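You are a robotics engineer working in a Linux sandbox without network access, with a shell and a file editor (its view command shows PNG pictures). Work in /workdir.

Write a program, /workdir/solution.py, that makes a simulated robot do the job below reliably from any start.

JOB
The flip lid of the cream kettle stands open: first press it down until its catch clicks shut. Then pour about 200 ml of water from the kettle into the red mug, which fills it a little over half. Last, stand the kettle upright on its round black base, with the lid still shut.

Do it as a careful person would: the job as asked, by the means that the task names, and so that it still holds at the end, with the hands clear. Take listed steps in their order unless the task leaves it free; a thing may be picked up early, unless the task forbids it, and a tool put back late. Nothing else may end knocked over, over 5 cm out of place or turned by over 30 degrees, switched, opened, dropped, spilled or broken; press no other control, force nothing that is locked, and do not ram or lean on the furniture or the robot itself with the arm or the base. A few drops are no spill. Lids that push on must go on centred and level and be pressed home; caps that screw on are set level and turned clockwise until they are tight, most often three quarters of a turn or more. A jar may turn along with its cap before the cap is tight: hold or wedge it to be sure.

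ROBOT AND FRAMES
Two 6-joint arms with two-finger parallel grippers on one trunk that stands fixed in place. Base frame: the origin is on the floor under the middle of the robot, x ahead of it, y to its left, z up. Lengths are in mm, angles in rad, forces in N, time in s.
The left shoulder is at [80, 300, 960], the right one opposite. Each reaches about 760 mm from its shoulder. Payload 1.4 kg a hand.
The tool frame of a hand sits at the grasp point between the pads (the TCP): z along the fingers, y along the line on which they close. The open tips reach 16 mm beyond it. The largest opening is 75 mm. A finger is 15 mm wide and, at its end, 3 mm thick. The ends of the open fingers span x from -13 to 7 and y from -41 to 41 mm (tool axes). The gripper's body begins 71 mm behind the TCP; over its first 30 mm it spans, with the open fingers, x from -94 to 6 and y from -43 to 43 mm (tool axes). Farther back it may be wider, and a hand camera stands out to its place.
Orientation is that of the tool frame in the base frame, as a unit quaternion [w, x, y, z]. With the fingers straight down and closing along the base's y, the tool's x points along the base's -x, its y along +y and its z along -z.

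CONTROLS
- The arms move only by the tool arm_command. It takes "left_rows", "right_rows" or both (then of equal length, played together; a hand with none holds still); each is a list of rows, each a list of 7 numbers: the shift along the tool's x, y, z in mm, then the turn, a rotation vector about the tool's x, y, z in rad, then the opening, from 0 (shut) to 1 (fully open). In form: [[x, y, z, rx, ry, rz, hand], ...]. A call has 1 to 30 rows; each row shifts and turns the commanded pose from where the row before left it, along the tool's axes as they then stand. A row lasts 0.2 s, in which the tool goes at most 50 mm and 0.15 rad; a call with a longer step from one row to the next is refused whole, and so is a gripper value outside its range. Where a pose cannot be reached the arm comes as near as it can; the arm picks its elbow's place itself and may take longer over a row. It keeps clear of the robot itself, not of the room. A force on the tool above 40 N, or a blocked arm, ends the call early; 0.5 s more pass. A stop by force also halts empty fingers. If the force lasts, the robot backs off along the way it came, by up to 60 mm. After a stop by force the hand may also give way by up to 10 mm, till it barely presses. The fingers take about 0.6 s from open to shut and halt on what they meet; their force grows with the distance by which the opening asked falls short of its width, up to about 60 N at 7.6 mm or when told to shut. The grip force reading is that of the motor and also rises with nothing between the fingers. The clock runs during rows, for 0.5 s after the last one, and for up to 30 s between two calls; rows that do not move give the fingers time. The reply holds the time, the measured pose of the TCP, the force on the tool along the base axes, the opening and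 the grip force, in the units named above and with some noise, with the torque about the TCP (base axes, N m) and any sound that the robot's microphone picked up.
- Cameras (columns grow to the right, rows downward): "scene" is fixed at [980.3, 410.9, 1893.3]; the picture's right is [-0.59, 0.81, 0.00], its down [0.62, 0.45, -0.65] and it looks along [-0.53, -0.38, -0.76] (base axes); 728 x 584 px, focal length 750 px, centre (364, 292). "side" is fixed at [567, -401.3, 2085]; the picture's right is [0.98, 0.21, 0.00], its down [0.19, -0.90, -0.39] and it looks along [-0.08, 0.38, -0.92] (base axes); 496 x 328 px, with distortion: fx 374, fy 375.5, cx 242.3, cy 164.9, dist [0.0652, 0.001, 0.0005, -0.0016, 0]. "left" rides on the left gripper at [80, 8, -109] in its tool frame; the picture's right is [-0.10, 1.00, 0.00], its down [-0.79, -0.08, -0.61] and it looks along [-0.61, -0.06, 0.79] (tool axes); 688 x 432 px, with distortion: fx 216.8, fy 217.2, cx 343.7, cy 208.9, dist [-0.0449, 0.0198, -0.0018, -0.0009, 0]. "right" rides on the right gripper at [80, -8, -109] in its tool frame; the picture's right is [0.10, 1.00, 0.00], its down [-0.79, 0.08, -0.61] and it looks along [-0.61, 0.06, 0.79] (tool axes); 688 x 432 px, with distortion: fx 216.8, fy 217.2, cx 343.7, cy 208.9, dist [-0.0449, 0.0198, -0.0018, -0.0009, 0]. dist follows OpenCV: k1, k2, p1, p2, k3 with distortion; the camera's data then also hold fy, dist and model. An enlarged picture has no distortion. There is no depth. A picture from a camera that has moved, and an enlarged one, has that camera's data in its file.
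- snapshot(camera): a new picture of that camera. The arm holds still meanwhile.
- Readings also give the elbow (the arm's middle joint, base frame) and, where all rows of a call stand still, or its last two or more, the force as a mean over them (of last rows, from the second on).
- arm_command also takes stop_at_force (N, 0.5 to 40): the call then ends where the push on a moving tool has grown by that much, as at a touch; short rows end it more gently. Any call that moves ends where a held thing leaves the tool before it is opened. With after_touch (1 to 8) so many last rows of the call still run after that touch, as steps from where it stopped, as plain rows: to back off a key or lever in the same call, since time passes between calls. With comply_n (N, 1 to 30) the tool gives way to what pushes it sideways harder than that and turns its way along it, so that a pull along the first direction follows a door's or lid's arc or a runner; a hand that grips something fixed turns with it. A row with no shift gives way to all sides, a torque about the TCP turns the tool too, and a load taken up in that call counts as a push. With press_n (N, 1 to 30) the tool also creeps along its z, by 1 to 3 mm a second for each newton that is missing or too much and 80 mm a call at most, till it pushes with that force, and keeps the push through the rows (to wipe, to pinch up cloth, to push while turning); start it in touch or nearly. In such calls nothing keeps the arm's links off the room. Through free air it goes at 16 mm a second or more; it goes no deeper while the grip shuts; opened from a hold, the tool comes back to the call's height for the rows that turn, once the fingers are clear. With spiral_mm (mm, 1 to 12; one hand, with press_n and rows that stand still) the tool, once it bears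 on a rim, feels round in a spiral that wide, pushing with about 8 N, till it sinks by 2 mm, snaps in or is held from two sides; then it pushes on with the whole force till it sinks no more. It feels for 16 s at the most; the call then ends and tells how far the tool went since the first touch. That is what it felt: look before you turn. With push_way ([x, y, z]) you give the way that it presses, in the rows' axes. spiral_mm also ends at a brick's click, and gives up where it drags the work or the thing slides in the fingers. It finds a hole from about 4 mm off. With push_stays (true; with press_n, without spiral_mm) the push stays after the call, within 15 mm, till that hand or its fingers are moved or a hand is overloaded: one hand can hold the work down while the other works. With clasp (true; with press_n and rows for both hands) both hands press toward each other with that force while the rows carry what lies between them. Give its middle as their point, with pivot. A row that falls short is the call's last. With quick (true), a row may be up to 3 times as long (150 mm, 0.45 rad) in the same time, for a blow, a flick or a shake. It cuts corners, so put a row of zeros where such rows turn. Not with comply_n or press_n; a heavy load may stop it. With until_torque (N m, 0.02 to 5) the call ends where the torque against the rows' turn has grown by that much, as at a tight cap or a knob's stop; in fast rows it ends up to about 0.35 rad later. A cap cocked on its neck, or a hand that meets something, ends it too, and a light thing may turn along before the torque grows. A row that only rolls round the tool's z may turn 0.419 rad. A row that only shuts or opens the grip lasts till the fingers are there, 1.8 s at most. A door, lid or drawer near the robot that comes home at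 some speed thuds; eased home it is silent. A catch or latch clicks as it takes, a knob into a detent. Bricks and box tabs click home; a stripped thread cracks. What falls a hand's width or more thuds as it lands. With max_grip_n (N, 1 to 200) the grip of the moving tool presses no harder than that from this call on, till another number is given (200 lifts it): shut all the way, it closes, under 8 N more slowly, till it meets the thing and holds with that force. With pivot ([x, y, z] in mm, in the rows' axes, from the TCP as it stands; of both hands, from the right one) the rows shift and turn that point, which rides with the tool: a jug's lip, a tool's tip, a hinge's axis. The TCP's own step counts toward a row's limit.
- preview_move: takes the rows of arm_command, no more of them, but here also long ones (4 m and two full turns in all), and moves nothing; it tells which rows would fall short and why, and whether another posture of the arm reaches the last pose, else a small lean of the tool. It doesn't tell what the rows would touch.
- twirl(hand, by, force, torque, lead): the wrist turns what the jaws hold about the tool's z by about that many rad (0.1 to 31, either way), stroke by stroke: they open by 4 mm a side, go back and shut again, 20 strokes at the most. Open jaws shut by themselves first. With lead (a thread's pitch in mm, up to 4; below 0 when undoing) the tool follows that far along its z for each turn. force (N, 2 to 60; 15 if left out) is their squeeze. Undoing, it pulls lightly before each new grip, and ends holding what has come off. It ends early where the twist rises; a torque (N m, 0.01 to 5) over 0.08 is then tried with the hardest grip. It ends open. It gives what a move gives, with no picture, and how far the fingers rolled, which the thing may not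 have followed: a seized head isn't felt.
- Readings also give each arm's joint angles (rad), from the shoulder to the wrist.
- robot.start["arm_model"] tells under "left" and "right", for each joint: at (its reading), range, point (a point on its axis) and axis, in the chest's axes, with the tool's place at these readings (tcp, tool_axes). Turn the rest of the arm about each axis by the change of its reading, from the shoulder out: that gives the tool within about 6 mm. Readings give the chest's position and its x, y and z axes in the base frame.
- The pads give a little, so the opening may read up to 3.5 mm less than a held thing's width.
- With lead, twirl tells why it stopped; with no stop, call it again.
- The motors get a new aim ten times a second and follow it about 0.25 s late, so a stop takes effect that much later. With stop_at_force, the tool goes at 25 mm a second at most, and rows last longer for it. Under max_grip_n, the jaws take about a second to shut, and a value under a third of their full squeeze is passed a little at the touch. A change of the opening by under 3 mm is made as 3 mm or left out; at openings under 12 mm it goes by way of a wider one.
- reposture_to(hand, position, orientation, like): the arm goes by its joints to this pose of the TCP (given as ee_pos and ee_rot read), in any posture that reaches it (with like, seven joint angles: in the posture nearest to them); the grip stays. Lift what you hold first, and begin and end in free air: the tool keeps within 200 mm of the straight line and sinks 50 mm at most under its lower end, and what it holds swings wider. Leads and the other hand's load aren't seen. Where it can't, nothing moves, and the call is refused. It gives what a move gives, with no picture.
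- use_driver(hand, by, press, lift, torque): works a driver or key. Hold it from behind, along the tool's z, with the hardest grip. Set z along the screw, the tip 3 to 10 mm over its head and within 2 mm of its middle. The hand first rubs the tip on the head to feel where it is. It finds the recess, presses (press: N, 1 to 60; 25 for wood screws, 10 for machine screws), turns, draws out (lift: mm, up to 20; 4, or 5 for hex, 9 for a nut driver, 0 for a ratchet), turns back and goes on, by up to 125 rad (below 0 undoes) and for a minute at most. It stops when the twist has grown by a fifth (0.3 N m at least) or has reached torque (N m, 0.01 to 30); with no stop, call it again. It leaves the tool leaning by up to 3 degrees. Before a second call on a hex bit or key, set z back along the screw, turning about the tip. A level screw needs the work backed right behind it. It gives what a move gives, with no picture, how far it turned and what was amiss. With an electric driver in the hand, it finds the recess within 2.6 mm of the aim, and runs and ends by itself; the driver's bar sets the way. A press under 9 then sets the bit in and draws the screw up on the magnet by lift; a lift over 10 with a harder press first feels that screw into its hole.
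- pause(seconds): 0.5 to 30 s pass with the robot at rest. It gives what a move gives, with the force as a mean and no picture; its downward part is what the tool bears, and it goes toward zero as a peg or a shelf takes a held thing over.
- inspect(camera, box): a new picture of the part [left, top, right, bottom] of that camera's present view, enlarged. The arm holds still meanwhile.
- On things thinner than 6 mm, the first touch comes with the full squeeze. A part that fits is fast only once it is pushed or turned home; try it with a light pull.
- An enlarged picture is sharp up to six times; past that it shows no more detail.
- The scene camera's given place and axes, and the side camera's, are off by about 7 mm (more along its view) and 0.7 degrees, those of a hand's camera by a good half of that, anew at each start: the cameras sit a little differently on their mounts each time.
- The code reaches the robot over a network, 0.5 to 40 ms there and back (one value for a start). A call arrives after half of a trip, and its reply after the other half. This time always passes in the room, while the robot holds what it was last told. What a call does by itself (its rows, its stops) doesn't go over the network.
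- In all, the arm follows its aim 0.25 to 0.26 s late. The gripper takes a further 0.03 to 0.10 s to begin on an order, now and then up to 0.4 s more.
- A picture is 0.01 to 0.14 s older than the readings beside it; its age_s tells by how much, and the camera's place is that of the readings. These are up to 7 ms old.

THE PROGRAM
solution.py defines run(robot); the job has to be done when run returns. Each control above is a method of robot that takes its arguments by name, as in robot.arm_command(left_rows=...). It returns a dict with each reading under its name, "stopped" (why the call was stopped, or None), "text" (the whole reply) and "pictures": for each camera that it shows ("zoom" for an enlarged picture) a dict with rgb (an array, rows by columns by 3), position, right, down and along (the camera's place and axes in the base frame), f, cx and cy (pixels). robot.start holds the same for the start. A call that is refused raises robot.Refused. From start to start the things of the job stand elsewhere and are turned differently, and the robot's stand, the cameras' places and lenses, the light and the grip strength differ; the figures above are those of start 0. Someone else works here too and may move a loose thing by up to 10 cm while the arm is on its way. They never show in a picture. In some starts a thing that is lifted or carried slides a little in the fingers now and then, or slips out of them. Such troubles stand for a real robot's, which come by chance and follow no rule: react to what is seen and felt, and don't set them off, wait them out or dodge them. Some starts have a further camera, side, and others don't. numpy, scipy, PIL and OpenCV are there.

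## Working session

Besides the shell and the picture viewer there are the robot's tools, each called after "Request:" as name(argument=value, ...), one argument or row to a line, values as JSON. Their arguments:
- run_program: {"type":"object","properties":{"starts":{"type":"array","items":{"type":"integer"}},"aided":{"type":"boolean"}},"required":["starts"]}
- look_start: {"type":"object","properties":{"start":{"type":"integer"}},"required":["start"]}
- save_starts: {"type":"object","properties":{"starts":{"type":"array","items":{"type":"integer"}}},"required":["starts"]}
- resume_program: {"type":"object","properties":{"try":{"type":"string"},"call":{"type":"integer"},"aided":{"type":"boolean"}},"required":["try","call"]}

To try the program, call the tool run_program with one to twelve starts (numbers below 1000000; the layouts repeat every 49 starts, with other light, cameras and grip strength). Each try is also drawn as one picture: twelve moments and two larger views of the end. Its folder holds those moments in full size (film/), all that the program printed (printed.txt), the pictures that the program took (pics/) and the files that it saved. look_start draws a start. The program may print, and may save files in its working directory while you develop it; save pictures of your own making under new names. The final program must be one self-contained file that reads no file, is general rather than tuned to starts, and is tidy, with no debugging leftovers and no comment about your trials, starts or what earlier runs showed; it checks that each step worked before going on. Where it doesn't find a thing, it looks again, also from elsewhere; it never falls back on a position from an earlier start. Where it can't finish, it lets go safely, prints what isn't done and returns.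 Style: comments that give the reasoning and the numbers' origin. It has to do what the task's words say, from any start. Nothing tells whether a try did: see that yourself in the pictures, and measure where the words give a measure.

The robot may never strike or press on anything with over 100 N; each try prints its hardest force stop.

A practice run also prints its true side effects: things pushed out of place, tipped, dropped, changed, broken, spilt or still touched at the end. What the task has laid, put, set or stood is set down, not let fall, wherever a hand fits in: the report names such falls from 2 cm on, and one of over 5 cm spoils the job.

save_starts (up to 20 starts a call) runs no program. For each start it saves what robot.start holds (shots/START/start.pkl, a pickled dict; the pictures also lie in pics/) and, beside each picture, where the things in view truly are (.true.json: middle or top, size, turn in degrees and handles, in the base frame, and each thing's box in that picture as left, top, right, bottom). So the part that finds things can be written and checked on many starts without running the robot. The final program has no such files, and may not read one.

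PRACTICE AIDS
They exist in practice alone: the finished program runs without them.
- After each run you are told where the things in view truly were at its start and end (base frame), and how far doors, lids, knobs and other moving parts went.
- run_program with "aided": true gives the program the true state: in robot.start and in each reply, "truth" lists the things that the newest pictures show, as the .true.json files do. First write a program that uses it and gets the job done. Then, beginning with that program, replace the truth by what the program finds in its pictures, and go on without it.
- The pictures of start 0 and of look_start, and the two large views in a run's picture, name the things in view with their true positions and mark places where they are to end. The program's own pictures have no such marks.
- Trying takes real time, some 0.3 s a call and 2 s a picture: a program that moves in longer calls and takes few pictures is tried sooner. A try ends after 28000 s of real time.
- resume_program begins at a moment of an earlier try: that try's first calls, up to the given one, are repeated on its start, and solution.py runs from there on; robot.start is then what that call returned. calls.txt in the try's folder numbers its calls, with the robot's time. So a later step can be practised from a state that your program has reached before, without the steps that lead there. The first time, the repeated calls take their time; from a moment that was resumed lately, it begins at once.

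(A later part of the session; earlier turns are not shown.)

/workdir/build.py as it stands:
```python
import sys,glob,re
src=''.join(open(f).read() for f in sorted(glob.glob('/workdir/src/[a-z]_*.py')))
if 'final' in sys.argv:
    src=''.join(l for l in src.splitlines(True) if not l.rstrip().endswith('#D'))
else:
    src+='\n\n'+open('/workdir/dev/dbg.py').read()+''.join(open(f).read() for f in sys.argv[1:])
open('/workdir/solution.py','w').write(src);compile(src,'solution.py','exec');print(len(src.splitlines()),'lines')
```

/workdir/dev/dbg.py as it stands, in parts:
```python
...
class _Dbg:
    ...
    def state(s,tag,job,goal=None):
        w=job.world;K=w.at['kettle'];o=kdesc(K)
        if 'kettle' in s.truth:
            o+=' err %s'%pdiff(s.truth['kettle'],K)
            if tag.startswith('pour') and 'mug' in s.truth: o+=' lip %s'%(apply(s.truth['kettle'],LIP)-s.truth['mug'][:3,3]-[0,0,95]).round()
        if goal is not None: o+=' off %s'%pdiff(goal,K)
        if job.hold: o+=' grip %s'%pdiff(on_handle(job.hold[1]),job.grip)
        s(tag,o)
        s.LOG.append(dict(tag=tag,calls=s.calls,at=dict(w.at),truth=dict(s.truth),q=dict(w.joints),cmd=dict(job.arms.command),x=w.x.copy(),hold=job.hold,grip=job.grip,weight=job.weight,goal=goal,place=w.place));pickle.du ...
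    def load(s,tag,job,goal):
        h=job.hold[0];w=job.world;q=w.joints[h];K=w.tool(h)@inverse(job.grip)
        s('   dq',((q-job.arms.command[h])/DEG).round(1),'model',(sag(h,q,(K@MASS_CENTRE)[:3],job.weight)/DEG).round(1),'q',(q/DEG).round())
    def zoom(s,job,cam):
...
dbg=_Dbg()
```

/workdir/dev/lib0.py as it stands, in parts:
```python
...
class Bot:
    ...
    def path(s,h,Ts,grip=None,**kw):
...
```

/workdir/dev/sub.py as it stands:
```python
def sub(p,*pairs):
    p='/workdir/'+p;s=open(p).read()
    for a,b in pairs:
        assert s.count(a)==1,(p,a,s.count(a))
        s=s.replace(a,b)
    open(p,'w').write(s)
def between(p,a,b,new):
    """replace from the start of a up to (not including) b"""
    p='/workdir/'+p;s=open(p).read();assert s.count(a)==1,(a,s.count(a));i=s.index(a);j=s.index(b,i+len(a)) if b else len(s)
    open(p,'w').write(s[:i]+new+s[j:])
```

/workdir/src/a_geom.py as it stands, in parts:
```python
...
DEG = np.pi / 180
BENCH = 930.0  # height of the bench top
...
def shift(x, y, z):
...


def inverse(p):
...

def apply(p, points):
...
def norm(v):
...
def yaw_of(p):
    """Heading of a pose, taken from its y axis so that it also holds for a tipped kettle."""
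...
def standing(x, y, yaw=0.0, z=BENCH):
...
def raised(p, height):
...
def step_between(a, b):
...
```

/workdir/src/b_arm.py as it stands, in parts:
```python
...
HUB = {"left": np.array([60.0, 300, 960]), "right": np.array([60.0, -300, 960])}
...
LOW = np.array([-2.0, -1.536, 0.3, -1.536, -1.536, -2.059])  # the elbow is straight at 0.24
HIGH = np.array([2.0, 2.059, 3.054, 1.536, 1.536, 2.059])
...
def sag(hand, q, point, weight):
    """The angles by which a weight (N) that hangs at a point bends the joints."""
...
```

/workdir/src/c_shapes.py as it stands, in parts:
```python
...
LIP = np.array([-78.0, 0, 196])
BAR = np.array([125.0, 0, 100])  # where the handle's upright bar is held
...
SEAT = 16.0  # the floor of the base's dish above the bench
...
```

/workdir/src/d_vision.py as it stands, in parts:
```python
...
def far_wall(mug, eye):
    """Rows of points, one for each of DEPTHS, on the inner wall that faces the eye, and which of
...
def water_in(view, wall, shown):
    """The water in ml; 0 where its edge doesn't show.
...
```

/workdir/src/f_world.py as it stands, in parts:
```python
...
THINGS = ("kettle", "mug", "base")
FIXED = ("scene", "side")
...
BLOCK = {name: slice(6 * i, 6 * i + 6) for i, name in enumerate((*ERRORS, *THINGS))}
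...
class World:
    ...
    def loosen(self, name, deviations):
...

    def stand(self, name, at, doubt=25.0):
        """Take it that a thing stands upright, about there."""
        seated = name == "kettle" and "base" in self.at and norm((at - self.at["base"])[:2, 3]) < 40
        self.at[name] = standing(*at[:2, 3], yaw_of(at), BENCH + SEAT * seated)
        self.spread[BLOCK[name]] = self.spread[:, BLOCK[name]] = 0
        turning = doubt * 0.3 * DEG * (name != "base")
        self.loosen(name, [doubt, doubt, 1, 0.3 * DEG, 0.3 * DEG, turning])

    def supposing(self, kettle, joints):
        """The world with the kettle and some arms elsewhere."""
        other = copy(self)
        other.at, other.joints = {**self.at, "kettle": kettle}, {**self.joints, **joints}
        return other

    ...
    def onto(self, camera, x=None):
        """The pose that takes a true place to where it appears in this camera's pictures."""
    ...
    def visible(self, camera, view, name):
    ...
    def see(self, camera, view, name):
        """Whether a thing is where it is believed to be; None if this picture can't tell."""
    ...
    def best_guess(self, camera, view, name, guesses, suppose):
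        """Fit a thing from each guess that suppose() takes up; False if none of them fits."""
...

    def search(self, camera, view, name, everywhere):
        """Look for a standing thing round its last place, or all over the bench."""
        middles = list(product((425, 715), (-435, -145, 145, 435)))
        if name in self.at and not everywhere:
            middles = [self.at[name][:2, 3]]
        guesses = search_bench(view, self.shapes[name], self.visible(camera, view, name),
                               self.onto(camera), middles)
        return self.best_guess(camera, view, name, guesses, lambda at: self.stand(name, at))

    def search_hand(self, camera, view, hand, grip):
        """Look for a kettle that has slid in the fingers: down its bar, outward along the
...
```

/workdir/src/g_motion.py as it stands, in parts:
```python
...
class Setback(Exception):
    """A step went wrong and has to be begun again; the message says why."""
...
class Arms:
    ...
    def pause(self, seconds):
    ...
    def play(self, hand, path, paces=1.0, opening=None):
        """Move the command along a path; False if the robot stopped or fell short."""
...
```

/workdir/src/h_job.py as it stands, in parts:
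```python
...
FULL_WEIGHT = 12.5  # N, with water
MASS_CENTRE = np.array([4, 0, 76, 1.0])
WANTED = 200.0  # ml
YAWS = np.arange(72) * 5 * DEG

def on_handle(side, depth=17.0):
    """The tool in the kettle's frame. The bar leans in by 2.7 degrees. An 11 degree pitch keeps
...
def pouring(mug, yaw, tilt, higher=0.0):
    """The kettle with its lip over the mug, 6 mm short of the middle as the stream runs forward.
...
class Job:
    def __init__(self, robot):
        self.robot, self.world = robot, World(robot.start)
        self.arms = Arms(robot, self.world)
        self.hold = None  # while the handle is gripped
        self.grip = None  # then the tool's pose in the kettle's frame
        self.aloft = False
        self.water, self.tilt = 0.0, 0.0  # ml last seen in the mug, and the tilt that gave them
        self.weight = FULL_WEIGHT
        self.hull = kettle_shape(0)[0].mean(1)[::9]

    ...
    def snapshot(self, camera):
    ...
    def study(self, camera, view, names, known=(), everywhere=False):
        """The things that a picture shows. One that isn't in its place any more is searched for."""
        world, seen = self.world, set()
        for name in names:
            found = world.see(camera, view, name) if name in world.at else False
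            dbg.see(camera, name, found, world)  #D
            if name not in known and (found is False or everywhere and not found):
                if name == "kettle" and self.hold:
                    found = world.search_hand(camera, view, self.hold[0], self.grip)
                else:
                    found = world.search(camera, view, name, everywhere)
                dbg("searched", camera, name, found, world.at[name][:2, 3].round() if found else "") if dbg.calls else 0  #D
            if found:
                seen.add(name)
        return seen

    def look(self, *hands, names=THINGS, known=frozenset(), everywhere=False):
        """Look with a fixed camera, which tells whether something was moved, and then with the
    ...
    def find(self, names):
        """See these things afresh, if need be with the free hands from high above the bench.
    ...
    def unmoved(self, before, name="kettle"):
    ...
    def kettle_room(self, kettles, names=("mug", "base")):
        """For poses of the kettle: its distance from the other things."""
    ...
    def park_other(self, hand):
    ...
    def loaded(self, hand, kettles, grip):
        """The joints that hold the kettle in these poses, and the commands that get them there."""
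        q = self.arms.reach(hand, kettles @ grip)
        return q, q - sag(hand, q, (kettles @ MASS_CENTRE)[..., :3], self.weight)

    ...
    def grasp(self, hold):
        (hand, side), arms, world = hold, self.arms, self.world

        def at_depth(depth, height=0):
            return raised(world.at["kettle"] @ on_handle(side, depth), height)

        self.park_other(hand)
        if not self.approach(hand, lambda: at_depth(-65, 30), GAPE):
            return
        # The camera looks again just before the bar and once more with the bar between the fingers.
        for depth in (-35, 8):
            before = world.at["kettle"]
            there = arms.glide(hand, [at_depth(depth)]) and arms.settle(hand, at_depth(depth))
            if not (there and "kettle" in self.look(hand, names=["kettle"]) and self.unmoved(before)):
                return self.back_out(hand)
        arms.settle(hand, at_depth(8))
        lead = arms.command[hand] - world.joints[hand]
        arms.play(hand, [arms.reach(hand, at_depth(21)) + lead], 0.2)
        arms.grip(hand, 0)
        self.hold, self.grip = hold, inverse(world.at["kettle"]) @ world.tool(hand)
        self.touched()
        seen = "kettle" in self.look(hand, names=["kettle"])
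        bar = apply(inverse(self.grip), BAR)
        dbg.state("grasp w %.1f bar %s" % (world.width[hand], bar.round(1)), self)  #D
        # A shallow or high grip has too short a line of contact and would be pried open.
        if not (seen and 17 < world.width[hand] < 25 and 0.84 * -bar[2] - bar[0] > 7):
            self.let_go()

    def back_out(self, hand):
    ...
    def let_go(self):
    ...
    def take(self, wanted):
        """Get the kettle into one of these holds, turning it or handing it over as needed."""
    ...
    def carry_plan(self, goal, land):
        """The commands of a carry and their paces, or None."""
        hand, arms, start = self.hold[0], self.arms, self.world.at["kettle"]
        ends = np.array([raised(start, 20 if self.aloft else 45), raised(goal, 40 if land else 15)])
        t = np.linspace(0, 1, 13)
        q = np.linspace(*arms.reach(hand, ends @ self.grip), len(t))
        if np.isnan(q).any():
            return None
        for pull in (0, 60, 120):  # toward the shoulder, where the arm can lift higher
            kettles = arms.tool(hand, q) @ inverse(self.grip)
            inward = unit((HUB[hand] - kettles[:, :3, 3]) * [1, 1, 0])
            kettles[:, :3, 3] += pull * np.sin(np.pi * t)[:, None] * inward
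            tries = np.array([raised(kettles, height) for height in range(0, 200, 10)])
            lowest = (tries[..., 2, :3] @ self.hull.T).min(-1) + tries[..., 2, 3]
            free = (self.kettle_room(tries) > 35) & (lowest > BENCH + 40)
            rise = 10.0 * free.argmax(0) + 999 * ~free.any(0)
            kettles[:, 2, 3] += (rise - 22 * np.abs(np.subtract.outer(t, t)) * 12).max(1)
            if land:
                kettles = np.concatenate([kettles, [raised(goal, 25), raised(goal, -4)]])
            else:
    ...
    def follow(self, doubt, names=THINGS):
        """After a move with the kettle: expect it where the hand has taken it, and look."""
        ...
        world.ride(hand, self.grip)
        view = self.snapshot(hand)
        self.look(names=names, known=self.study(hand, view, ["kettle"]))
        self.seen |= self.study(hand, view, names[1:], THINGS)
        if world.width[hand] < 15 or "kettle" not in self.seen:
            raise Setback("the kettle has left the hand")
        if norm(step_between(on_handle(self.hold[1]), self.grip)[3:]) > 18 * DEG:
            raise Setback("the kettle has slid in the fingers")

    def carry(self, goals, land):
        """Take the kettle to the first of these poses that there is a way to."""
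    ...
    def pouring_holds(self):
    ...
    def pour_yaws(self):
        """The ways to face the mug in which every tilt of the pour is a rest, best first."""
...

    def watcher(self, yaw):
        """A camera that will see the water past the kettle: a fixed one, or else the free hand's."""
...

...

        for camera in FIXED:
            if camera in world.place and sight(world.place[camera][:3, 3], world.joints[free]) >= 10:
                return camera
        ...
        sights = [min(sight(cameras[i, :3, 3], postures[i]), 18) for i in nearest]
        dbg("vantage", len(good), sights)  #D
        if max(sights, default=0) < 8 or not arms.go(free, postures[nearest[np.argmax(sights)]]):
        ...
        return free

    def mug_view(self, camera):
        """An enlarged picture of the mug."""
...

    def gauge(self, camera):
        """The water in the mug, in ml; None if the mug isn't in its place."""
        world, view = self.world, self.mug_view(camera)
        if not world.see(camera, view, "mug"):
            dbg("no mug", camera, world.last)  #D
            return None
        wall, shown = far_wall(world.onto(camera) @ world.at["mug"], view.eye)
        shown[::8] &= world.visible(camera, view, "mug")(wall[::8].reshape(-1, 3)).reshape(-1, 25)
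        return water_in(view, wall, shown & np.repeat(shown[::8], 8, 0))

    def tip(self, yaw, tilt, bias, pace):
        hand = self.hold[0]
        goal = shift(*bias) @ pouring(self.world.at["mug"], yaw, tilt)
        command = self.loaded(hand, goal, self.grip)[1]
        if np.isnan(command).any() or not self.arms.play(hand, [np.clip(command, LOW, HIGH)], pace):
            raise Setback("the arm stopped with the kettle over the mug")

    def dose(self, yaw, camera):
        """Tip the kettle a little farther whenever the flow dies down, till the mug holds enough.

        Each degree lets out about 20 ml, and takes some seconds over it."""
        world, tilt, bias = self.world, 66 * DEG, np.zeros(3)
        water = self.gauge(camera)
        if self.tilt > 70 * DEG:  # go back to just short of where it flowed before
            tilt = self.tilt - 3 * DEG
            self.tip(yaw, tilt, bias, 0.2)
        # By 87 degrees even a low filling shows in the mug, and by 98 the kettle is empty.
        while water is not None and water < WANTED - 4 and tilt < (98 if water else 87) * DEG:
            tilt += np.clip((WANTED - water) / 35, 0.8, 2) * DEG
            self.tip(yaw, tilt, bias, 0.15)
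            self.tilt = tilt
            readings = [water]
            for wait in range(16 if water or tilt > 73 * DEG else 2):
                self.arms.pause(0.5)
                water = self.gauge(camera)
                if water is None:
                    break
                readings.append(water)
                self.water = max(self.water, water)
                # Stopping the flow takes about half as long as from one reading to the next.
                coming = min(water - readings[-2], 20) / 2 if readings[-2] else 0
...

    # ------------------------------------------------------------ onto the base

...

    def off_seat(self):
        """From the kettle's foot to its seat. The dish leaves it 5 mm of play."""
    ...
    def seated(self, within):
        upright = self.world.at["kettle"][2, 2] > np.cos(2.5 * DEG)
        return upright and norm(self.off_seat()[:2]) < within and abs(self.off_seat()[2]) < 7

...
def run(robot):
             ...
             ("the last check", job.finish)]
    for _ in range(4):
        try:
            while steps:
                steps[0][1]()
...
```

```bash
cd /workdir && python - <<'E'
import sys; sys.path.insert(0,'dev')
from sub import *
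between('src/f_world.py','    def stand(self, name, at, doubt=25.0):','    def supposing','''    def stand(self, name, at, doubt=25.0):
        """Take it that a thing stands about there: upright, unless it is perched on the base."""
        apart = norm((at - self.at["base"])[:2, 3]) if name == "kettle" and "base" in self.at else 999
        self.at[name] = standing(*at[:2, 3], yaw_of(at), BENCH + SEAT * (apart < 150))
        self.spread[BLOCK[name]] = self.spread[:, BLOCK[name]] = 0
        rise, turning = 8 if 8 < apart < 150 else 1, doubt * (name != "base")
        self.loosen(name, [doubt, doubt, rise, *np.array([rise, rise, turning]) * 0.3 * DEG])

''')
sub('src/f_world.py',
('''    def search(self, camera, view, name, everywhere):''','''    def refit(self, camera, view, name):
        """Fit a standing thing afresh, in case it was nudged or an earlier fit misled."""
        return self.best_guess(camera, view, name, [self.at[name]], lambda at: self.stand(name, at, 12))

    def search(self, camera, view, name, everywhere):'''))
p='src/h_job.py'
between(p,'            found = world.see(camera, view, name) if name in world.at else False','            if found:\n','''            held = name == "kettle" and self.hold
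            found = name in world.at and world.see(camera, view, name)
            dbg.see(camera, name, found, world)  #D
            if found is False and name in world.at and not held:
                found = world.refit(camera, view, name)
                dbg("refit", found) if dbg.calls else 0  #D
            if name not in known and (found is False or everywhere and not found):
                found = (world.search_hand(camera, view, self.hold[0], self.grip) if held
                         else world.search(camera, view, name, everywhere))
                dbg("searched", camera, name, found, world.at[name][:2, 3].round() if found else "") if dbg.calls else 0  #D
''')
sub(p,
('''        bar = apply(inverse(self.grip), BAR)
        dbg.state("grasp w %.1f bar %s" % (world.width[hand], bar.round(1)), self)  #D
        # A shallow or high grip has too short a line of contact and would be pried open.
        if not (seen and 17 < world.width[hand] < 25 and 0.84 * -bar[2] - bar[0] > 7):
            self.let_go()
''','''        dbg.state("grasp w %.1f slid %.0f" % (world.width[hand], self.slid()), self)  #D
        if not (seen and 17 < world.width[hand] < 25 and self.slid() < 8):  # the bar is 21 mm thick
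            self.let_go()

    def slid(self):
        """By how much (mm) the grip is shallower or higher than meant. That shortens the line of
        contact along the bar, and the kettle's weight then pries the fingers open."""
        down, _, ahead = apply(inverse(self.grip), BAR)
        return down + 0.84 * (ahead + 17)
'''),
('''        view = self.snapshot(hand)
        self.look(names=names, known=self.study(hand, view, ["kettle"]))
        self.seen |= self.study(hand, view, names[1:], THINGS)
        if world.width[hand] < 15 or "kettle" not in self.seen:
            raise Setback("the kettle has left the hand")
        if norm(step_between(on_handle(self.hold[1]), self.grip)[3:]) > 18 * DEG:
            raise Setback("the kettle has slid in the fingers")
''','''        if world.width[hand] < 15:
            raise Setback("the kettle has slipped out of the fingers")
        view = self.snapshot(hand)
        self.look(names=names, known=self.study(hand, view, ["kettle"]))
        self.seen |= self.study(hand, view, names[1:], THINGS)
        turned = norm(step_between(on_handle(self.hold[1]), self.grip)[3:])
        if "kettle" not in self.seen or self.aloft and (self.slid() > 22 or turned > 18 * DEG):
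            dbg.state("slid %.0f" % self.slid(), self)  #D
            raise Setback("the kettle has slid in the fingers")
'''),
('''        for pull in (0, 60, 120):  # toward the shoulder, where the arm can lift higher
''','''        # Spare height is for a kettle that slides down. Nearer the shoulder the arm lifts higher.
        for spare, pull in product((30, 0), (0, 60, 120)):
'''),
('''            free = (self.kettle_room(tries) > 35) & (lowest > BENCH + 40)
''','''            free = (self.kettle_room(raised(tries, -spare)) > 35) & (lowest > BENCH + 40)
'''),
('abs(self.off_seat()[2]) < 7','abs(self.off_seat()[2]) < 10'),
('for _ in range(4):\n        try:\n            while steps','for _ in range(8):\n        try:\n            while steps'),
)
between(p,'    def gauge(self, camera):','    # ------------------------------------------------------------ onto the base','''    def gauge(self, camera):
        """The water in the mug, in ml; None if the mug has gone or the picture misleads."""
        world, view = self.world, self.mug_view(camera)
        if not world.see(camera, view, "mug"):
            dbg("no mug", camera, world.last)  #D
            return None
        wall, shown = far_wall(world.onto(camera) @ world.at["mug"], view.eye)
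        shown[::8] &= world.visible(camera, view, "mug")(wall[::8].reshape(-1, 3)).reshape(-1, 25)
        water = water_in(view, wall, shown & np.repeat(shown[::8], 8, 0))
        if self.water > 150 and water < self.water - 30:  # the water can't sink
            dbg("sunk", camera, water, self.water)  #D
            return None
        self.water = max(self.water, min(water, self.reading))  # what two pictures agree on
        self.reading = water
        return water

    def tip(self, yaw, tilt, pace):
        hand = self.hold[0]
        goal = shift(*self.bias) @ pouring(self.world.at["mug"], yaw, tilt)
        command = self.loaded(hand, goal, self.grip)[1]
        if np.isnan(command).any() or not self.arms.play(hand, [np.clip(command, LOW, HIGH)], pace):
            raise Setback("the arm stopped with the kettle over the mug")

    def dose(self, yaw, camera):
        """Tip the kettle a little farther whenever the flow dies down, till the mug holds enough.

        Each degree lets out about 20 ml, and takes some seconds over it."""
        world, tilt = self.world, 66 * DEG
        water = self.gauge(camera)
        if water is not None and water < WANTED - 4 and self.tilt > 70 * DEG:
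            tilt = self.tilt - 3 * DEG  # just short of where it flowed before
            self.tip(yaw, tilt, 0.2)
        # By 87 degrees even a low filling shows in the mug, and by 98 the kettle is empty.
        while water is not None and water < WANTED - 4 and tilt < (98 if water else 87) * DEG:
            tilt += np.clip((WANTED - water) / 35, 0.8, 2) * DEG
            self.tip(yaw, tilt, 0.15)
            self.tilt, readings = tilt, [water]
            for wait in range(16 if water or tilt > 73 * DEG else 2):
                self.arms.pause(0.5)
                water = self.gauge(camera)
                readings.append(water)
                if water is None:
                    return
                # Stopping the flow takes about half as long as from one reading to the next.
                coming = min(water - readings[-2], 20) / 2 if readings[-2] else 0
                if water + coming > WANTED + 1:
                    return
                if wait >= 2 and water - readings[-3] < 4 and (water or wait >= 3):
                    break
            self.follow(3, ["kettle"])
            miss = apply(pouring(world.at["mug"], yaw, tilt), LIP) - apply(world.at["kettle"], LIP)
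            self.bias = np.clip(self.bias + 0.5 * miss, -25, 25)
            dbg.state("pour %.1f %s" % (tilt / DEG, np.round(readings[1:]).astype(int)), self)  #D

    def pour(self):
        world, fixed = self.world, FIXED
        if self.water < WANTED - 12:
            self.find(["mug"])
        for _ in range(6):
            if self.water >= WANTED - 12:
                self.weight = FULL_WEIGHT - self.water / 100
                return
            if not self.hold:
                self.take(self.pouring_holds())
            self.park_other(self.hold[0])
            self.find(["mug"])
            mug, self.bias = world.at["mug"], np.zeros(3)
            goals = [pouring(mug, yaw, 65 * DEG, 25) for yaw in self.pour_yaws()]
            yaw = yaw_of(self.carry(goals, False))
            if not self.unmoved(mug, "mug"):
                continue
            camera = self.watcher(yaw, fixed)
            if "mug" not in self.look(*{camera} & set(HUB)) or not self.unmoved(mug, "mug"):
                continue
            for _ in range(2):
                if self.water < WANTED - 12:
                    try:
                        self.dose(yaw, camera)
                    finally:
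                        self.tip(yaw, 66 * DEG, 0.6)
                    self.arms.pause(1)
                    self.gauge(camera), self.gauge(camera)
                    self.follow(5)
                    dbg.state("poured %s %.0f %.0f" % (camera, self.water, self.reading), self)  #D
            fixed = () if camera in FIXED else FIXED  # if there is more to do, try another view
            self.park_other(self.hold[0])
        raise Setback(f"the mug holds only about {self.water:.0f} ml")

''')
sub(p,('def watcher(self, yaw):','def watcher(self, yaw, fixed):'),
('''        for camera in FIXED:
            if camera in world.place and sight''','''        for camera in fixed:
            if camera in world.place and sight'''),
('''        self.water, self.tilt = 0.0, 0.0  # ml last seen in the mug, and the tilt that gave them
''','''        self.water = self.reading = 0.0  # ml known to be in the mug, and those last read
        self.tilt, self.bias = 0.0, np.zeros(3)  # the pour's last tilt and its aim's correction
'''),
('max(sights), norm' if False else '''dbg("vantage", len(good), sights)''','''dbg("vantage", len(good), max(sights, default=0))'''))
E
grep -n "def pour(self)" -A40 src/h_job.py
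```

```text
600:    def pour(self):
601-        world, fixed = self.world, FIXED
602-        if self.water < WANTED - 12:
603-            self.find(["mug"])
604-        for _ in range(6):
605-            if self.water >= WANTED - 12:
606-                self.weight = FULL_WEIGHT - self.water / 100
607-                return
608-            if not self.hold:
609-                self.take(self.pouring_holds())
610-            self.park_other(self.hold[0])
611-            self.find(["mug"])
612-            mug, self.bias = world.at["mug"], np.zeros(3)
613-            goals = [pouring(mug, yaw, 65 * DEG, 25) for yaw in self.pour_yaws()]
614-            yaw = yaw_of(self.carry(goals, False))
615-            if not self.unmoved(mug, "mug"):
616-                continue
617-            camera = self.watcher(yaw, fixed)
618-            if "mug" not in self.look(*{camera} & set(HUB)) or not self.unmoved(mug, "mug"):
619-                continue
620-            for _ in range(2):
621-                if self.water < WANTED - 12:
622-                    try:
623-                        self.dose(yaw, camera)
624-                    finally:
625-                        self.tip(yaw, 66 * DEG, 0.6)
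626-                    self.arms.pause(1)
627-                    self.gauge(camera), self.gauge(camera)
628-                    self.follow(5)
629-                    dbg.state("poured %s %.0f %.0f" % (camera, self.water, self.reading), self)  #D
630-            fixed = () if camera in FIXED else FIXED  # if there is more to do, try another view
631-            self.park_other(self.hold[0])
632-        raise Setback(f"the mug holds only about {self.water:.0f} ml")
633-
634-    # ------------------------------------------------------------ onto the base
635-
636-    def seats(self, yaws):
637-        base = self.world.at["base"]
638-        return np.array([standing(*base[:2, 3], yaw, BENCH + SEAT) for yaw in yaws])
639-
640-    def off_seat(self):
```

```bash
cd /workdir && python - <<'E'
import sys; sys.path.insert(0,'dev')
from sub import *
p='src/h_job.py'
between(p,'    def pour(self):','    # ------------------------------------------------------------ onto the base','''    def pour_once(self, fixed):
        world = self.world
        if not self.hold:
            self.find(["mug"])
            self.take(self.pouring_holds())
        self.park_other(self.hold[0])
        self.find(["mug"])
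        mug, self.bias = world.at["mug"], np.zeros(3)
        goals = [pouring(mug, yaw, 65 * DEG, 25) for yaw in self.pour_yaws()]
        yaw = yaw_of(self.carry(goals, False))
        camera = self.unmoved(mug, "mug") and self.watcher(yaw, fixed)
        if camera and "mug" in self.look(*{camera} & set(HUB)) and self.unmoved(mug, "mug"):
            try:
                self.dose(yaw, camera)
            finally:
                self.tip(yaw, 66 * DEG, 0.6)
            for _ in range(3):  # the water comes to rest
                self.arms.pause(0.5)
                self.gauge(camera)
            self.follow(5)
            dbg.state("poured %s %.0f %.0f" % (camera, self.water, self.reading), self)  #D
        self.park_other(self.hold[0])

    def pour(self):
        for fixed in [FIXED] * 3 + [()] * 2:  # if a fixed camera won't do, a hand's has to
            if self.water < ENOUGH:
                self.pour_once(fixed)
        if self.water < ENOUGH:
            raise Setback(f"the mug holds only about {self.water:.0f} ml")

''')
sub(p,('WANTED = 200.0  # ml\n','WANTED, ENOUGH = 200.0, 186.0  # ml; topping up adds 15 ml at the least\n'),
('        self.weight = FULL_WEIGHT\n',''),
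('''        return q, q - sag(hand, q, (kettles @ MASS_CENTRE)[..., :3], self.weight)''',
'''        return q, q - sag(hand, q, (kettles @ MASS_CENTRE)[..., :3], FULL_WEIGHT - self.water / 100)'''))
sub('dev/dbg.py',('weight=job.weight,',''),('job.weight)','FULL_WEIGHT-job.water/100)'))
E
python build.py
```

```text
1716 lines
```

Request:
run_program(
  starts=[23,24,25,26,27,28,29,30,21,8],
)

```text
start 23: the program ran to its end; ended at 249 s after 306 calls; force stops 0; side effects: none; picture: runs/032_start23/film.png
truly, at the start (base frame, mm): kettle lid middle [641.0, -72.0, 1186.0], turned to 81.8 degrees (shut 0.0, open 82.0); kettle middle [619.0, -70.0, 1028.0], turned -7.0 degrees; mug middle [574.0, -354.0, 977.0], turned 3.0 degrees; kettle base middle [561.0, 184.0, 941.0], turned -39.0 degrees; assembly bench third drawer middle [556.0, 200.0, 762.0], slid to 0.0 (shut 0.0, open 379.0); battery pack middle [542.0, 594.0, 966.0], turned 138.0 degrees; cordless drill pack right latch middle [575.0, 571.0, 1000.0], turned to -0.0 degrees (shut 0.0, open 8.0); bench sponge middle [650.0, -450.0, 945.0]; assembly bench fourth drawer middle [556.0, -400.0, 762.0], slid to 0.0 (shut 0.0, open 379.0)
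truly, at the end (base frame, mm): kettle lid middle [566.0, 178.0, 1145.0], turned to -0.0 degrees (shut 0.0, open 82.0); kettle middle [565.0, 150.0, 1044.0], turned -89.0 degrees; mug middle [574.0, -354.0, 977.0], turned 3.0 degrees; kettle base middle [561.0, 184.0, 941.0], turned -39.0 degrees; kettle switch middle [469.0, 125.0, 968.0], turned to 0.0 degrees (shut 0.0, open 14.0)
truly, parts that move: kettle lid turns from 0 (shut) to 82 (open) degrees: 81.8 at the start, -0 to 81.8 on the way, -0 at the end; assembly bench third drawer slides from 0 (shut) to 379 (open) mm: 0 at the start, 0 to 0 on the way, 0 at the end; cordless drill pack right latch turns from 0 (shut) to 8 (open) degrees: -0 at the start, -0 to -0 on the way, -0 at the end; assembly bench fourth drawer slides from 0 (shut) to 379 (open) mm: 0 at the start, 0 to 0 on the way, 0 at the end; kettle switch turns from 0 (shut) to 14 (open) degrees: 0 at the start, 0 to 0 on the way, 0 at the end; drilling jig clamp turns from 0 (shut) to 90 (open) degrees: -0 at the start, -0 to -0 on the way, -0 at the end; drilling jig wing screw turns from 0 (shut) to 1440 (open) degrees: 0 at the start, 0 to 0 on the way, 0 at the end; fuse tester test button slides from 0 (shut) to 5 (open) mm: -0 at the start, -0 to -0 on the way, -0 at the end
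Done: the mug holds about 194 ml.

start 24: the program ran to its end; ended at 161 s after 179 calls; force stops 0; side effects: none; picture: runs/032_start24/film.png
truly, at the start (base frame, mm): kettle lid middle [484.0, -83.0, 1186.0], turned to 81.8 degrees (shut 0.0, open 82.0); kettle middle [467.0, -97.0, 1028.0], turned 39.0 degrees; mug middle [503.0, -327.0, 977.0], turned -153.0 degrees; kettle base middle [493.0, 167.0, 941.0], turned -60.0 degrees; battery pack middle [542.0, 594.0, 966.0], turned 138.0 degrees; assembly bench third drawer middle [556.0, 200.0, 762.0], slid to 0.0 (shut 0.0, open 379.0); cordless drill pack right latch middle [575.0, 571.0, 1000.0], turned to -0.0 degrees (shut 0.0, open 8.0); bench sponge middle [650.0, -450.0, 945.0]; assembly bench fourth drawer middle [556.0, -400.0, 762.0], slid to 0.0 (shut 0.0, open 379.0); kettle switch middle [547.0, -157.0, 952.0], turned to 0.0 degrees (shut 0.0, open 14.0)
truly, at the end (base frame, mm): kettle lid middle [499.0, 168.0, 1145.0], turned to -0.0 degrees (shut 0.0, open 82.0); kettle middle [511.0, 142.0, 1044.0], turned -63.0 degrees; mug middle [503.0, -327.0, 977.0], turned -152.0 degrees; kettle base middle [493.0, 167.0, 941.0], turned -60.0 degrees; kettle switch middle [436.0, 77.0, 968.0], turned to 0.0 degrees (shut 0.0, open 14.0)
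truly, parts that move: kettle lid turns from 0 (shut) to 82 (open) degrees: 81.8 at the start, -0 to 81.8 on the way, -0 at the end; assembly bench third drawer slides from 0 (shut) to 379 (open) mm: 0 at the start, 0 to 0 on the way, 0 at the end; cordless drill pack right latch turns from 0 (shut) to 8 (open) degrees: -0 at the start, -0 to -0 on the way, -0 at the end; assembly bench fourth drawer slides from 0 (shut) to 379 (open) mm: 0 at the start, 0 to 0 on the way, 0 at the end; kettle switch turns from 0 (shut) to 14 (open) degrees: 0 at the start, 0 to 0 on the way, 0 at the end; drilling jig clamp turns from 0 (shut) to 90 (open) degrees: -0 at the start, -0 to -0 on the way, -0 at the end; drilling jig wing screw turns from 0 (shut) to 1440 (open) degrees: 0 at the start, 0 to 0 on the way, 0 at the end; flange jig left bolt turns from 0 (shut) to 720 (open) degrees: 0 at the start, 0 to 0 on the way, 0 at the end
Done: the mug holds about 201 ml.

start 25: the program ran to its end; ended at 232 s after 256 calls; force stops 0; side effects: none; picture: runs/032_start25/film.png
truly, at the start (base frame, mm): kettle lid middle [585.0, 37.0, 1186.0], turned to 81.8 degrees (shut 0.0, open 82.0); kettle middle [576.0, 17.0, 1028.0], turned 67.0 degrees; mug middle [581.0, -281.0, 977.0], turned -91.0 degrees; kettle base middle [590.0, 297.0, 941.0], turned 108.0 degrees; brass nipple middle [600.0, 428.0, 758.0], turned -90.0 degrees; assembly bench third drawer middle [656.0, 300.0, 762.0], slid to 0.0 (shut 0.0, open 379.0); assembly bench fourth drawer middle [656.0, -300.0, 762.0], slid to 0.0 (shut 0.0, open 379.0)
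truly, at the end (base frame, mm): kettle lid middle [595.0, 296.0, 1145.0], turned to -0.0 degrees (shut 0.0, open 82.0); kettle middle [606.0, 270.0, 1044.0], turned -65.0 degrees; mug middle [581.0, -281.0, 977.0], turned -91.0 degrees; kettle base middle [590.0, 297.0, 941.0], turned 108.0 degrees; kettle switch middle [529.0, 207.0, 968.0], turned to 0.0 degrees (shut 0.0, open 14.0)
truly, parts that move: kettle lid turns from 0 (shut) to 82 (open) degrees: 81.8 at the start, -0 to 81.8 on the way, -0 at the end; assembly bench third drawer slides from 0 (shut) to 379 (open) mm: 0 at the start, 0 to 0 on the way, 0 at the end; assembly bench fourth drawer slides from 0 (shut) to 379 (open) mm: 0 at the start, 0 to 0 on the way, 0 at the end; kettle switch turns from 0 (shut) to 14 (open) degrees: 0 at the start, 0 to 0 on the way, 0 at the end; fuse tester test button slides from 0 (shut) to 5 (open) mm: -0 at the start, -0 to -0 on the way, -0 at the end; drilling jig clamp turns from 0 (shut) to 90 (open) degrees: -0 at the start, -0 to -0 on the way, -0 at the end; flange jig front bolt turns from 0 (shut) to 720 (open) degrees: 0 at the start, 0 to 0 on the way, 0 at the end; flange jig left bolt turns from 0 (shut) to 720 (open) degrees: 0 at the start, 0 to 0 on the way, 0 at the end
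Done: the mug holds about 207 ml.

start 26: the program ran to its end; ended at 184 s after 217 calls; force stops 0; side effects: none; picture: runs/032_start26/film.png
truly, at the start (base frame, mm): kettle lid middle [480.0, -81.0, 1186.0], turned to 81.8 degrees (shut 0.0, open 82.0); kettle middle [502.0, -83.0, 1028.0], turned 174.0 degrees; mug middle [532.0, -370.0, 977.0], turned -128.0 degrees; kettle base middle [582.0, 169.0, 941.0], turned 110.0 degrees; kettle switch middle [487.0, 16.0, 952.0], turned to 0.0 degrees (shut 0.0, open 14.0); battery pack middle [542.0, 594.0, 966.0], turned 138.0 degrees; assembly bench third drawer middle [556.0, 200.0, 762.0], slid to 0.0 (shut 0.0, open 379.0); cordless drill pack right latch middle [575.0, 571.0, 1000.0], turned to -0.0 degrees (shut 0.0, open 8.0); bench sponge middle [650.0, -450.0, 945.0]; assembly bench fourth drawer middle [556.0, -400.0, 762.0], slid to 0.0 (shut 0.0, open 379.0)
truly, at the end (base frame, mm): kettle lid middle [581.0, 164.0, 1145.0], turned to -0.0 degrees (shut 0.0, open 82.0); kettle middle [584.0, 136.0, 1044.0], turned -84.0 degrees; mug middle [532.0, -370.0, 977.0], turned -128.0 degrees; kettle base middle [582.0, 170.0, 941.0], turned 109.0 degrees; kettle switch middle [491.0, 102.0, 968.0], turned to 0.0 degrees (shut 0.0, open 14.0)
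truly, parts that move: kettle lid turns from 0 (shut) to 82 (open) degrees: 81.8 at the start, -0 to 81.8 on the way, -0 at the end; kettle switch turns from 0 (shut) to 14 (open) degrees: 0 at the start, 0 to 0 on the way, 0 at the end; assembly bench third drawer slides from 0 (shut) to 379 (open) mm: 0 at the start, 0 to 0 on the way, 0 at the end; cordless drill pack right latch turns from 0 (shut) to 8 (open) degrees: -0 at the start, -0 to -0 on the way, -0 at the end; assembly bench fourth drawer slides from 0 (shut) to 379 (open) mm: 0 at the start, 0 to 0 on the way, 0 at the end; drilling jig clamp turns from 0 (shut) to 90 (open) degrees: -0 at the start, -0 to -0 on the way, -0 at the end; fuse tester test button slides from 0 (shut) to 5 (open) mm: -0 at the start, -0 to -0 on the way, -0 at the end; flange jig left bolt turns from 0 (shut) to 720 (open) degrees: 0 at the start, 0 to 0 on the way, 0 at the end
Done: the mug holds about 198 ml.

start 27: the program ran to its end; ended at 226 s after 261 calls; force stops 0; side effects: none; picture: runs/032_start27/film.png
truly, at the start (base frame, mm): kettle lid middle [581.0, -99.0, 1186.0], turned to 81.8 degrees (shut 0.0, open 82.0); kettle middle [559.0, -103.0, 1028.0], turned 8.0 degrees; mug middle [606.0, -272.0, 977.0], turned 99.0 degrees; kettle base middle [556.0, 198.0, 941.0], turned 107.0 degrees; battery pack middle [542.0, 594.0, 966.0], turned 138.0 degrees; cordless drill pack right latch middle [575.0, 571.0, 1000.0], turned to -0.0 degrees (shut 0.0, open 8.0); bench sponge middle [650.0, -450.0, 945.0]; assembly bench fourth drawer middle [556.0, -400.0, 762.0], slid to 0.0 (shut 0.0, open 379.0)
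truly, at the end (base frame, mm): kettle lid middle [558.0, 202.0, 1145.0], turned to -0.0 degrees (shut 0.0, open 82.0); kettle middle [573.0, 226.0, 1044.0], turned 58.0 degrees; mug middle [606.0, -272.0, 977.0], turned 99.0 degrees; kettle base middle [556.0, 198.0, 941.0], turned 107.0 degrees
truly, parts that move: kettle lid turns from 0 (shut) to 82 (open) degrees: 81.8 at the start, -0 to 81.8 on the way, -0 at the end; cordless drill pack right latch turns from 0 (shut) to 8 (open) degrees: -0 at the start, -0 to -0 on the way, -0 at the end; assembly bench fourth drawer slides from 0 (shut) to 379 (open) mm: 0 at the start, 0 to 0 on the way, 0 at the end; kettle switch turns from 0 (shut) to 14 (open) degrees: 0 at the start, 0 to 0 on the way, 0 at the end; drilling jig clamp turns from 0 (shut) to 90 (open) degrees: -0 at the start, -0 to -0 on the way, -0 at the end; fuse tester test button slides from 0 (shut) to 5 (open) mm: -0 at the start, -0 to -0 on the way, -0 at the end; flange jig left bolt turns from 0 (shut) to 720 (open) degrees: 0 at the start, 0 to 0 on the way, 0 at the end; flange jig front bolt turns from 0 (shut) to 720 (open) degrees: 0 at the start, 0 to 0 on the way, 0 at the end
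Done: the mug holds about 204 ml.

start 28: the program ran to its end; ended at 148 s after 191 calls; force stops 0; side effects: none; picture: runs/032_start28/film.png
truly, at the start (base frame, mm): kettle lid middle [577.0, -74.0, 1186.0], turned to 81.8 degrees (shut 0.0, open 82.0); kettle middle [556.0, -70.0, 1028.0], turned -13.0 degrees; mug middle [606.0, -309.0, 977.0], turned -154.0 degrees; kettle base middle [535.0, 197.0, 941.0], turned 152.0 degrees; battery pack middle [542.0, 594.0, 966.0], turned 138.0 degrees; assembly bench third drawer middle [556.0, 200.0, 762.0], slid to 0.0 (shut 0.0, open 379.0); cordless drill pack right latch middle [575.0, 571.0, 1000.0], turned to -0.0 degrees (shut 0.0, open 8.0); bench sponge middle [650.0, -450.0, 945.0]; assembly bench fourth drawer middle [556.0, -400.0, 762.0], slid to 0.0 (shut 0.0, open 379.0); kettle switch middle [558.0, -169.0, 952.0], turned to 0.0 degrees (shut 0.0, open 14.0)
truly, at the end (base frame, mm): kettle lid middle [539.0, 195.0, 1145.0], turned to -0.0 degrees (shut 0.0, open 82.0); kettle middle [551.0, 169.0, 1044.0], turned -65.0 degrees; mug middle [606.0, -309.0, 977.0], turned -154.0 degrees; kettle base middle [535.0, 197.0, 941.0], turned 152.0 degrees; kettle switch middle [473.0, 106.0, 968.0], turned to 0.0 degrees (shut 0.0, open 14.0)
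truly, parts that move: kettle lid turns from 0 (shut) to 82 (open) degrees: 81.8 at the start, -0 to 81.8 on the way, -0 at the end; assembly bench third drawer slides from 0 (shut) to 379 (open) mm: 0 at the start, 0 to 0 on the way, 0 at the end; cordless drill pack right latch turns from 0 (shut) to 8 (open) degrees: -0 at the start, -0 to -0 on the way, -0 at the end; assembly bench fourth drawer slides from 0 (shut) to 379 (open) mm: 0 at the start, 0 to 0 on the way, 0 at the end; kettle switch turns from 0 (shut) to 14 (open) degrees: 0 at the start, 0 to 0 on the way, 0 at the end; drilling jig clamp turns from 0 (shut) to 90 (open) degrees: -0 at the start, -0 to -0 on the way, -0 at the end; fuse tester test button slides from 0 (shut) to 5 (open) mm: -0 at the start, -0 to -0 on the way, -0 at the end; drilling jig wing screw turns from 0 (shut) to 1440 (open) degrees: 0 at the start, 0 to 0 on the way, 0 at the end
Done: the mug holds about 198 ml.

start 29: the program ran to its end; ended at 176 s after 215 calls; force stops 0; side effects: none; picture: runs/032_start29/film.png
truly, at the start (base frame, mm): kettle lid middle [567.0, -80.0, 1186.0], turned to 81.8 degrees (shut 0.0, open 82.0); kettle middle [567.0, -58.0, 1028.0], turned -92.0 degrees; mug middle [413.0, -183.0, 977.0], turned -72.0 degrees; kettle base middle [586.0, 215.0, 941.0], turned 6.0 degrees; assembly bench third drawer middle [556.0, 250.0, 762.0], slid to 0.0 (shut 0.0, open 379.0); cordless drill pack right latch middle [575.0, 621.0, 1000.0], turned to -0.0 degrees (shut 0.0, open 8.0); battery pack middle [542.0, 644.0, 966.0], turned 138.0 degrees; kettle switch middle [470.0, -80.0, 952.0], turned to 0.0 degrees (shut 0.0, open 14.0); bench sponge middle [650.0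, -400.0, 945.0]; assembly bench fourth drawer middle [556.0, -350.0, 762.0], slid to 0.0 (shut 0.0, open 379.0)
truly, at the end (base frame, mm): kettle lid middle [588.0, 207.0, 1145.0], turned to -0.0 degrees (shut 0.0, open 82.0); kettle middle [597.0, 180.0, 1044.0], turned -70.0 degrees; mug middle [413.0, -183.0, 977.0], turned -72.0 degrees; kettle base middle [586.0, 215.0, 941.0], turned 6.0 degrees; kettle switch middle [515.0, 124.0, 968.0], turned to 0.0 degrees (shut 0.0, open 14.0)
truly, parts that move: kettle lid turns from 0 (shut) to 82 (open) degrees: 81.8 at the start, -0 to 81.8 on the way, -0 at the end; assembly bench third drawer slides from 0 (shut) to 379 (open) mm: 0 at the start, 0 to 0 on the way, 0 at the end; cordless drill pack right latch turns from 0 (shut) to 8 (open) degrees: -0 at the start, -0 to -0 on the way, -0 at the end; kettle switch turns from 0 (shut) to 14 (open) degrees: 0 at the start, 0 to 0 on the way, 0 at the end; assembly bench fourth drawer slides from 0 (shut) to 379 (open) mm: 0 at the start, 0 to 0 on the way, 0 at the end; fuse tester test button slides from 0 (shut) to 5 (open) mm: -0 at the start, -0 to -0 on the way, -0 at the end; drilling jig clamp turns from 0 (shut) to 90 (open) degrees: -0 at the start, -0 to -0 on the way, -0 at the end; drilling jig wing screw turns from 0 (shut) to 1440 (open) degrees: 0 at the start, 0 to 0 on the way, 0 at the end
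Done: the mug holds about 198 ml.

start 30: the program ran to its end; ended at 187 s after 210 calls; force stops 0; side effects: none; picture: runs/032_start30/film.png
truly, at the start (base frame, mm): kettle lid middle [665.0, -109.0, 1186.0], turned to 81.8 degrees (shut 0.0, open 82.0); kettle middle [644.0, -114.0, 1028.0], turned 13.0 degrees; mug middle [499.0, -381.0, 977.0], turned 50.0 degrees; kettle base middle [681.0, 106.0, 942.0], turned 1.0 degrees; battery pack middle [542.0, 544.0, 966.0], turned 138.0 degrees; cordless drill pack right latch middle [575.0, 521.0, 1000.0], turned to -0.0 degrees (shut 0.0, open 8.0); assembly bench third drawer middle [556.0, 150.0, 762.0], slid to 0.0 (shut 0.0, open 379.0); assembly bench fourth drawer middle [556.0, -450.0, 762.0], slid to 0.0 (shut 0.0, open 379.0); bench sponge middle [650.0, -500.0, 945.0]
truly, at the end (base frame, mm): kettle lid middle [679.0, 99.0, 1146.0], turned to -0.0 degrees (shut 0.0, open 82.0); kettle middle [652.0, 92.0, 1045.0], turned -160.0 degrees; mug middle [499.0, -381.0, 977.0], turned 50.0 degrees; kettle base middle [681.0, 106.0, 942.0], turned 1.0 degrees
truly, parts that move: kettle lid turns from 0 (shut) to 82 (open) degrees: 81.8 at the start, -0 to 81.8 on the way, -0 at the end; cordless drill pack right latch turns from 0 (shut) to 8 (open) degrees: -0 at the start, -0 to -0 on the way, -0 at the end; assembly bench third drawer slides from 0 (shut) to 379 (open) mm: 0 at the start, 0 to 0 on the way, 0 at the end; assembly bench fourth drawer slides from 0 (shut) to 379 (open) mm: 0 at the start, 0 to 0 on the way, 0 at the end; kettle switch turns from 0 (shut) to 14 (open) degrees: 0 at the start, 0 to 0 on the way, 0 at the end; drilling jig clamp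 turns from 0 (shut) to 90 (open) degrees: -0 at the start, -0 to -0 on the way, -0 at the end; drilling jig wing screw turns from 0 (shut) to 1440 (open) degrees: 0 at the start, 0 to 0 on the way, 0 at the end; fuse tester test button slides from 0 (shut) to 5 (open) mm: -0 at the start, -0 to -0 on the way, -0 at the end
Done: the mug holds about 200 ml.

start 21: the program ran to its end; ended at 179 s after 202 calls; force stops 0; side effects: none; picture: runs/032_start21/film.png
truly, at the start (base frame, mm): kettle lid middle [621.0, -40.0, 1186.0], turned to 81.8 degrees (shut 0.0, open 82.0); kettle middle [599.0, -38.0, 1028.0], turned -9.0 degrees; mug middle [476.0, -328.0, 977.0], turned -25.0 degrees; kettle base middle [567.0, 213.0, 941.0], turned -156.0 degrees; assembly bench third drawer middle [556.0, 200.0, 762.0], slid to 0.0 (shut 0.0, open 379.0); battery pack middle [542.0, 594.0, 966.0], turned 138.0 degrees; cordless drill pack right latch middle [575.0, 571.0, 1000.0], turned to -0.0 degrees (shut 0.0, open 8.0); bench sponge middle [650.0, -450.0, 945.0]; assembly bench fourth drawer middle [556.0, -400.0, 762.0], slid to 0.0 (shut 0.0, open 379.0)
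truly, at the end (base frame, mm): kettle lid middle [569.0, 211.0, 1145.0], turned to -0.0 degrees (shut 0.0, open 82.0); kettle middle [572.0, 183.0, 1044.0], turned -83.0 degrees; mug middle [476.0, -328.0, 977.0], turned -25.0 degrees; kettle base middle [569.0, 213.0, 941.0], turned -155.0 degrees; kettle switch middle [479.0, 148.0, 968.0], turned to 0.0 degrees (shut 0.0, open 14.0)
truly, parts that move: kettle lid turns from 0 (shut) to 82 (open) degrees: 81.8 at the start, -0 to 81.8 on the way, -0 at the end; assembly bench third drawer slides from 0 (shut) to 379 (open) mm: 0 at the start, 0 to 0 on the way, 0 at the end; cordless drill pack right latch turns from 0 (shut) to 8 (open) degrees: -0 at the start, -0 to -0 on the way, -0 at the end; assembly bench fourth drawer slides from 0 (shut) to 379 (open) mm: 0 at the start, 0 to 0 on the way, 0 at the end; kettle switch turns from 0 (shut) to 14 (open) degrees: 0 at the start, 0 to 0 on the way, 0 at the end; drilling jig clamp turns from 0 (shut) to 90 (open) degrees: -0 at the start, -0 to -0 on the way, -0 at the end; fuse tester test button slides from 0 (shut) to 5 (open) mm: -0 at the start, -0 to -0 on the way, -0 at the end; drilling jig wing screw turns from 0 (shut) to 1440 (open) degrees: 0 at the start, 0 to 0 on the way, 0 at the end
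Done: the mug holds about 202 ml.

start 8: the program ran to its end; ended at 248 s after 253 calls; force stops 0; side effects: none; picture: runs/032_start8/film.png
truly, at the start (base frame, mm): kettle lid middle [523.0, -109.0, 1186.0], turned to 81.8 degrees (shut 0.0, open 82.0); kettle middle [501.0, -109.0, 1028.0], turned -1.0 degrees; mug middle [403.0, -272.0, 977.0], turned 87.0 degrees; kettle base middle [693.0, 108.0, 942.0], turned -151.0 degrees; battery pack middle [542.0, 544.0, 966.0], turned 138.0 degrees; cordless drill pack right latch middle [575.0, 521.0, 1000.0], turned to -0.0 degrees (shut 0.0, open 8.0); kettle switch middle [524.0, -206.0, 952.0], turned to 0.0 degrees (shut 0.0, open 14.0); assembly bench third drawer middle [556.0, 150.0, 762.0], slid to 0.0 (shut 0.0, open 379.0); assembly bench fourth drawer middle [556.0, -450.0, 762.0], slid to 0.0 (shut 0.0, open 379.0); bench sponge middle [650.0, -500.0, 945.0]
truly, at the end (base frame, mm): kettle lid middle [705.0, 115.0, 1149.0], turned to -0.0 degrees (shut 0.0, open 82.0); kettle middle [711.0, 146.0, 1050.0], turned 88.0 degrees; mug middle [403.0, -272.0, 977.0], turned 87.0 degrees; kettle base middle [701.0, 108.0, 942.0], turned -150.0 degrees
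truly, parts that move: kettle lid turns from 0 (shut) to 82 (open) degrees: 81.8 at the start, -0 to 81.8 on the way, -0 at the end; cordless drill pack right latch turns from 0 (shut) to 8 (open) degrees: -0 at the start, -0 to -0 on the way, -0 at the end; kettle switch turns from 0 (shut) to 14 (open) degrees: 0 at the start, 0 to 0 on the way, 0 at the end; assembly bench third drawer slides from 0 (shut) to 379 (open) mm: 0 at the start, 0 to 0 on the way, 0 at the end; assembly bench fourth drawer slides from 0 (shut) to 379 (open) mm: 0 at the start, 0 to 0 on the way, 0 at the end; drilling jig clamp turns from 0 (shut) to 90 (open) degrees: -0 at the start, -0 to -0 on the way, -0 at the end; fuse tester test button slides from 0 (shut) to 5 (open) mm: -0 at the start, -0 to -0 on the way, -0 at the end; drilling jig wing screw turns from 0 (shut) to 1440 (open) degrees: 0 at the start, 0 to 0 on the way, 0 at the end
Done: the mug holds about 201 ml.
```

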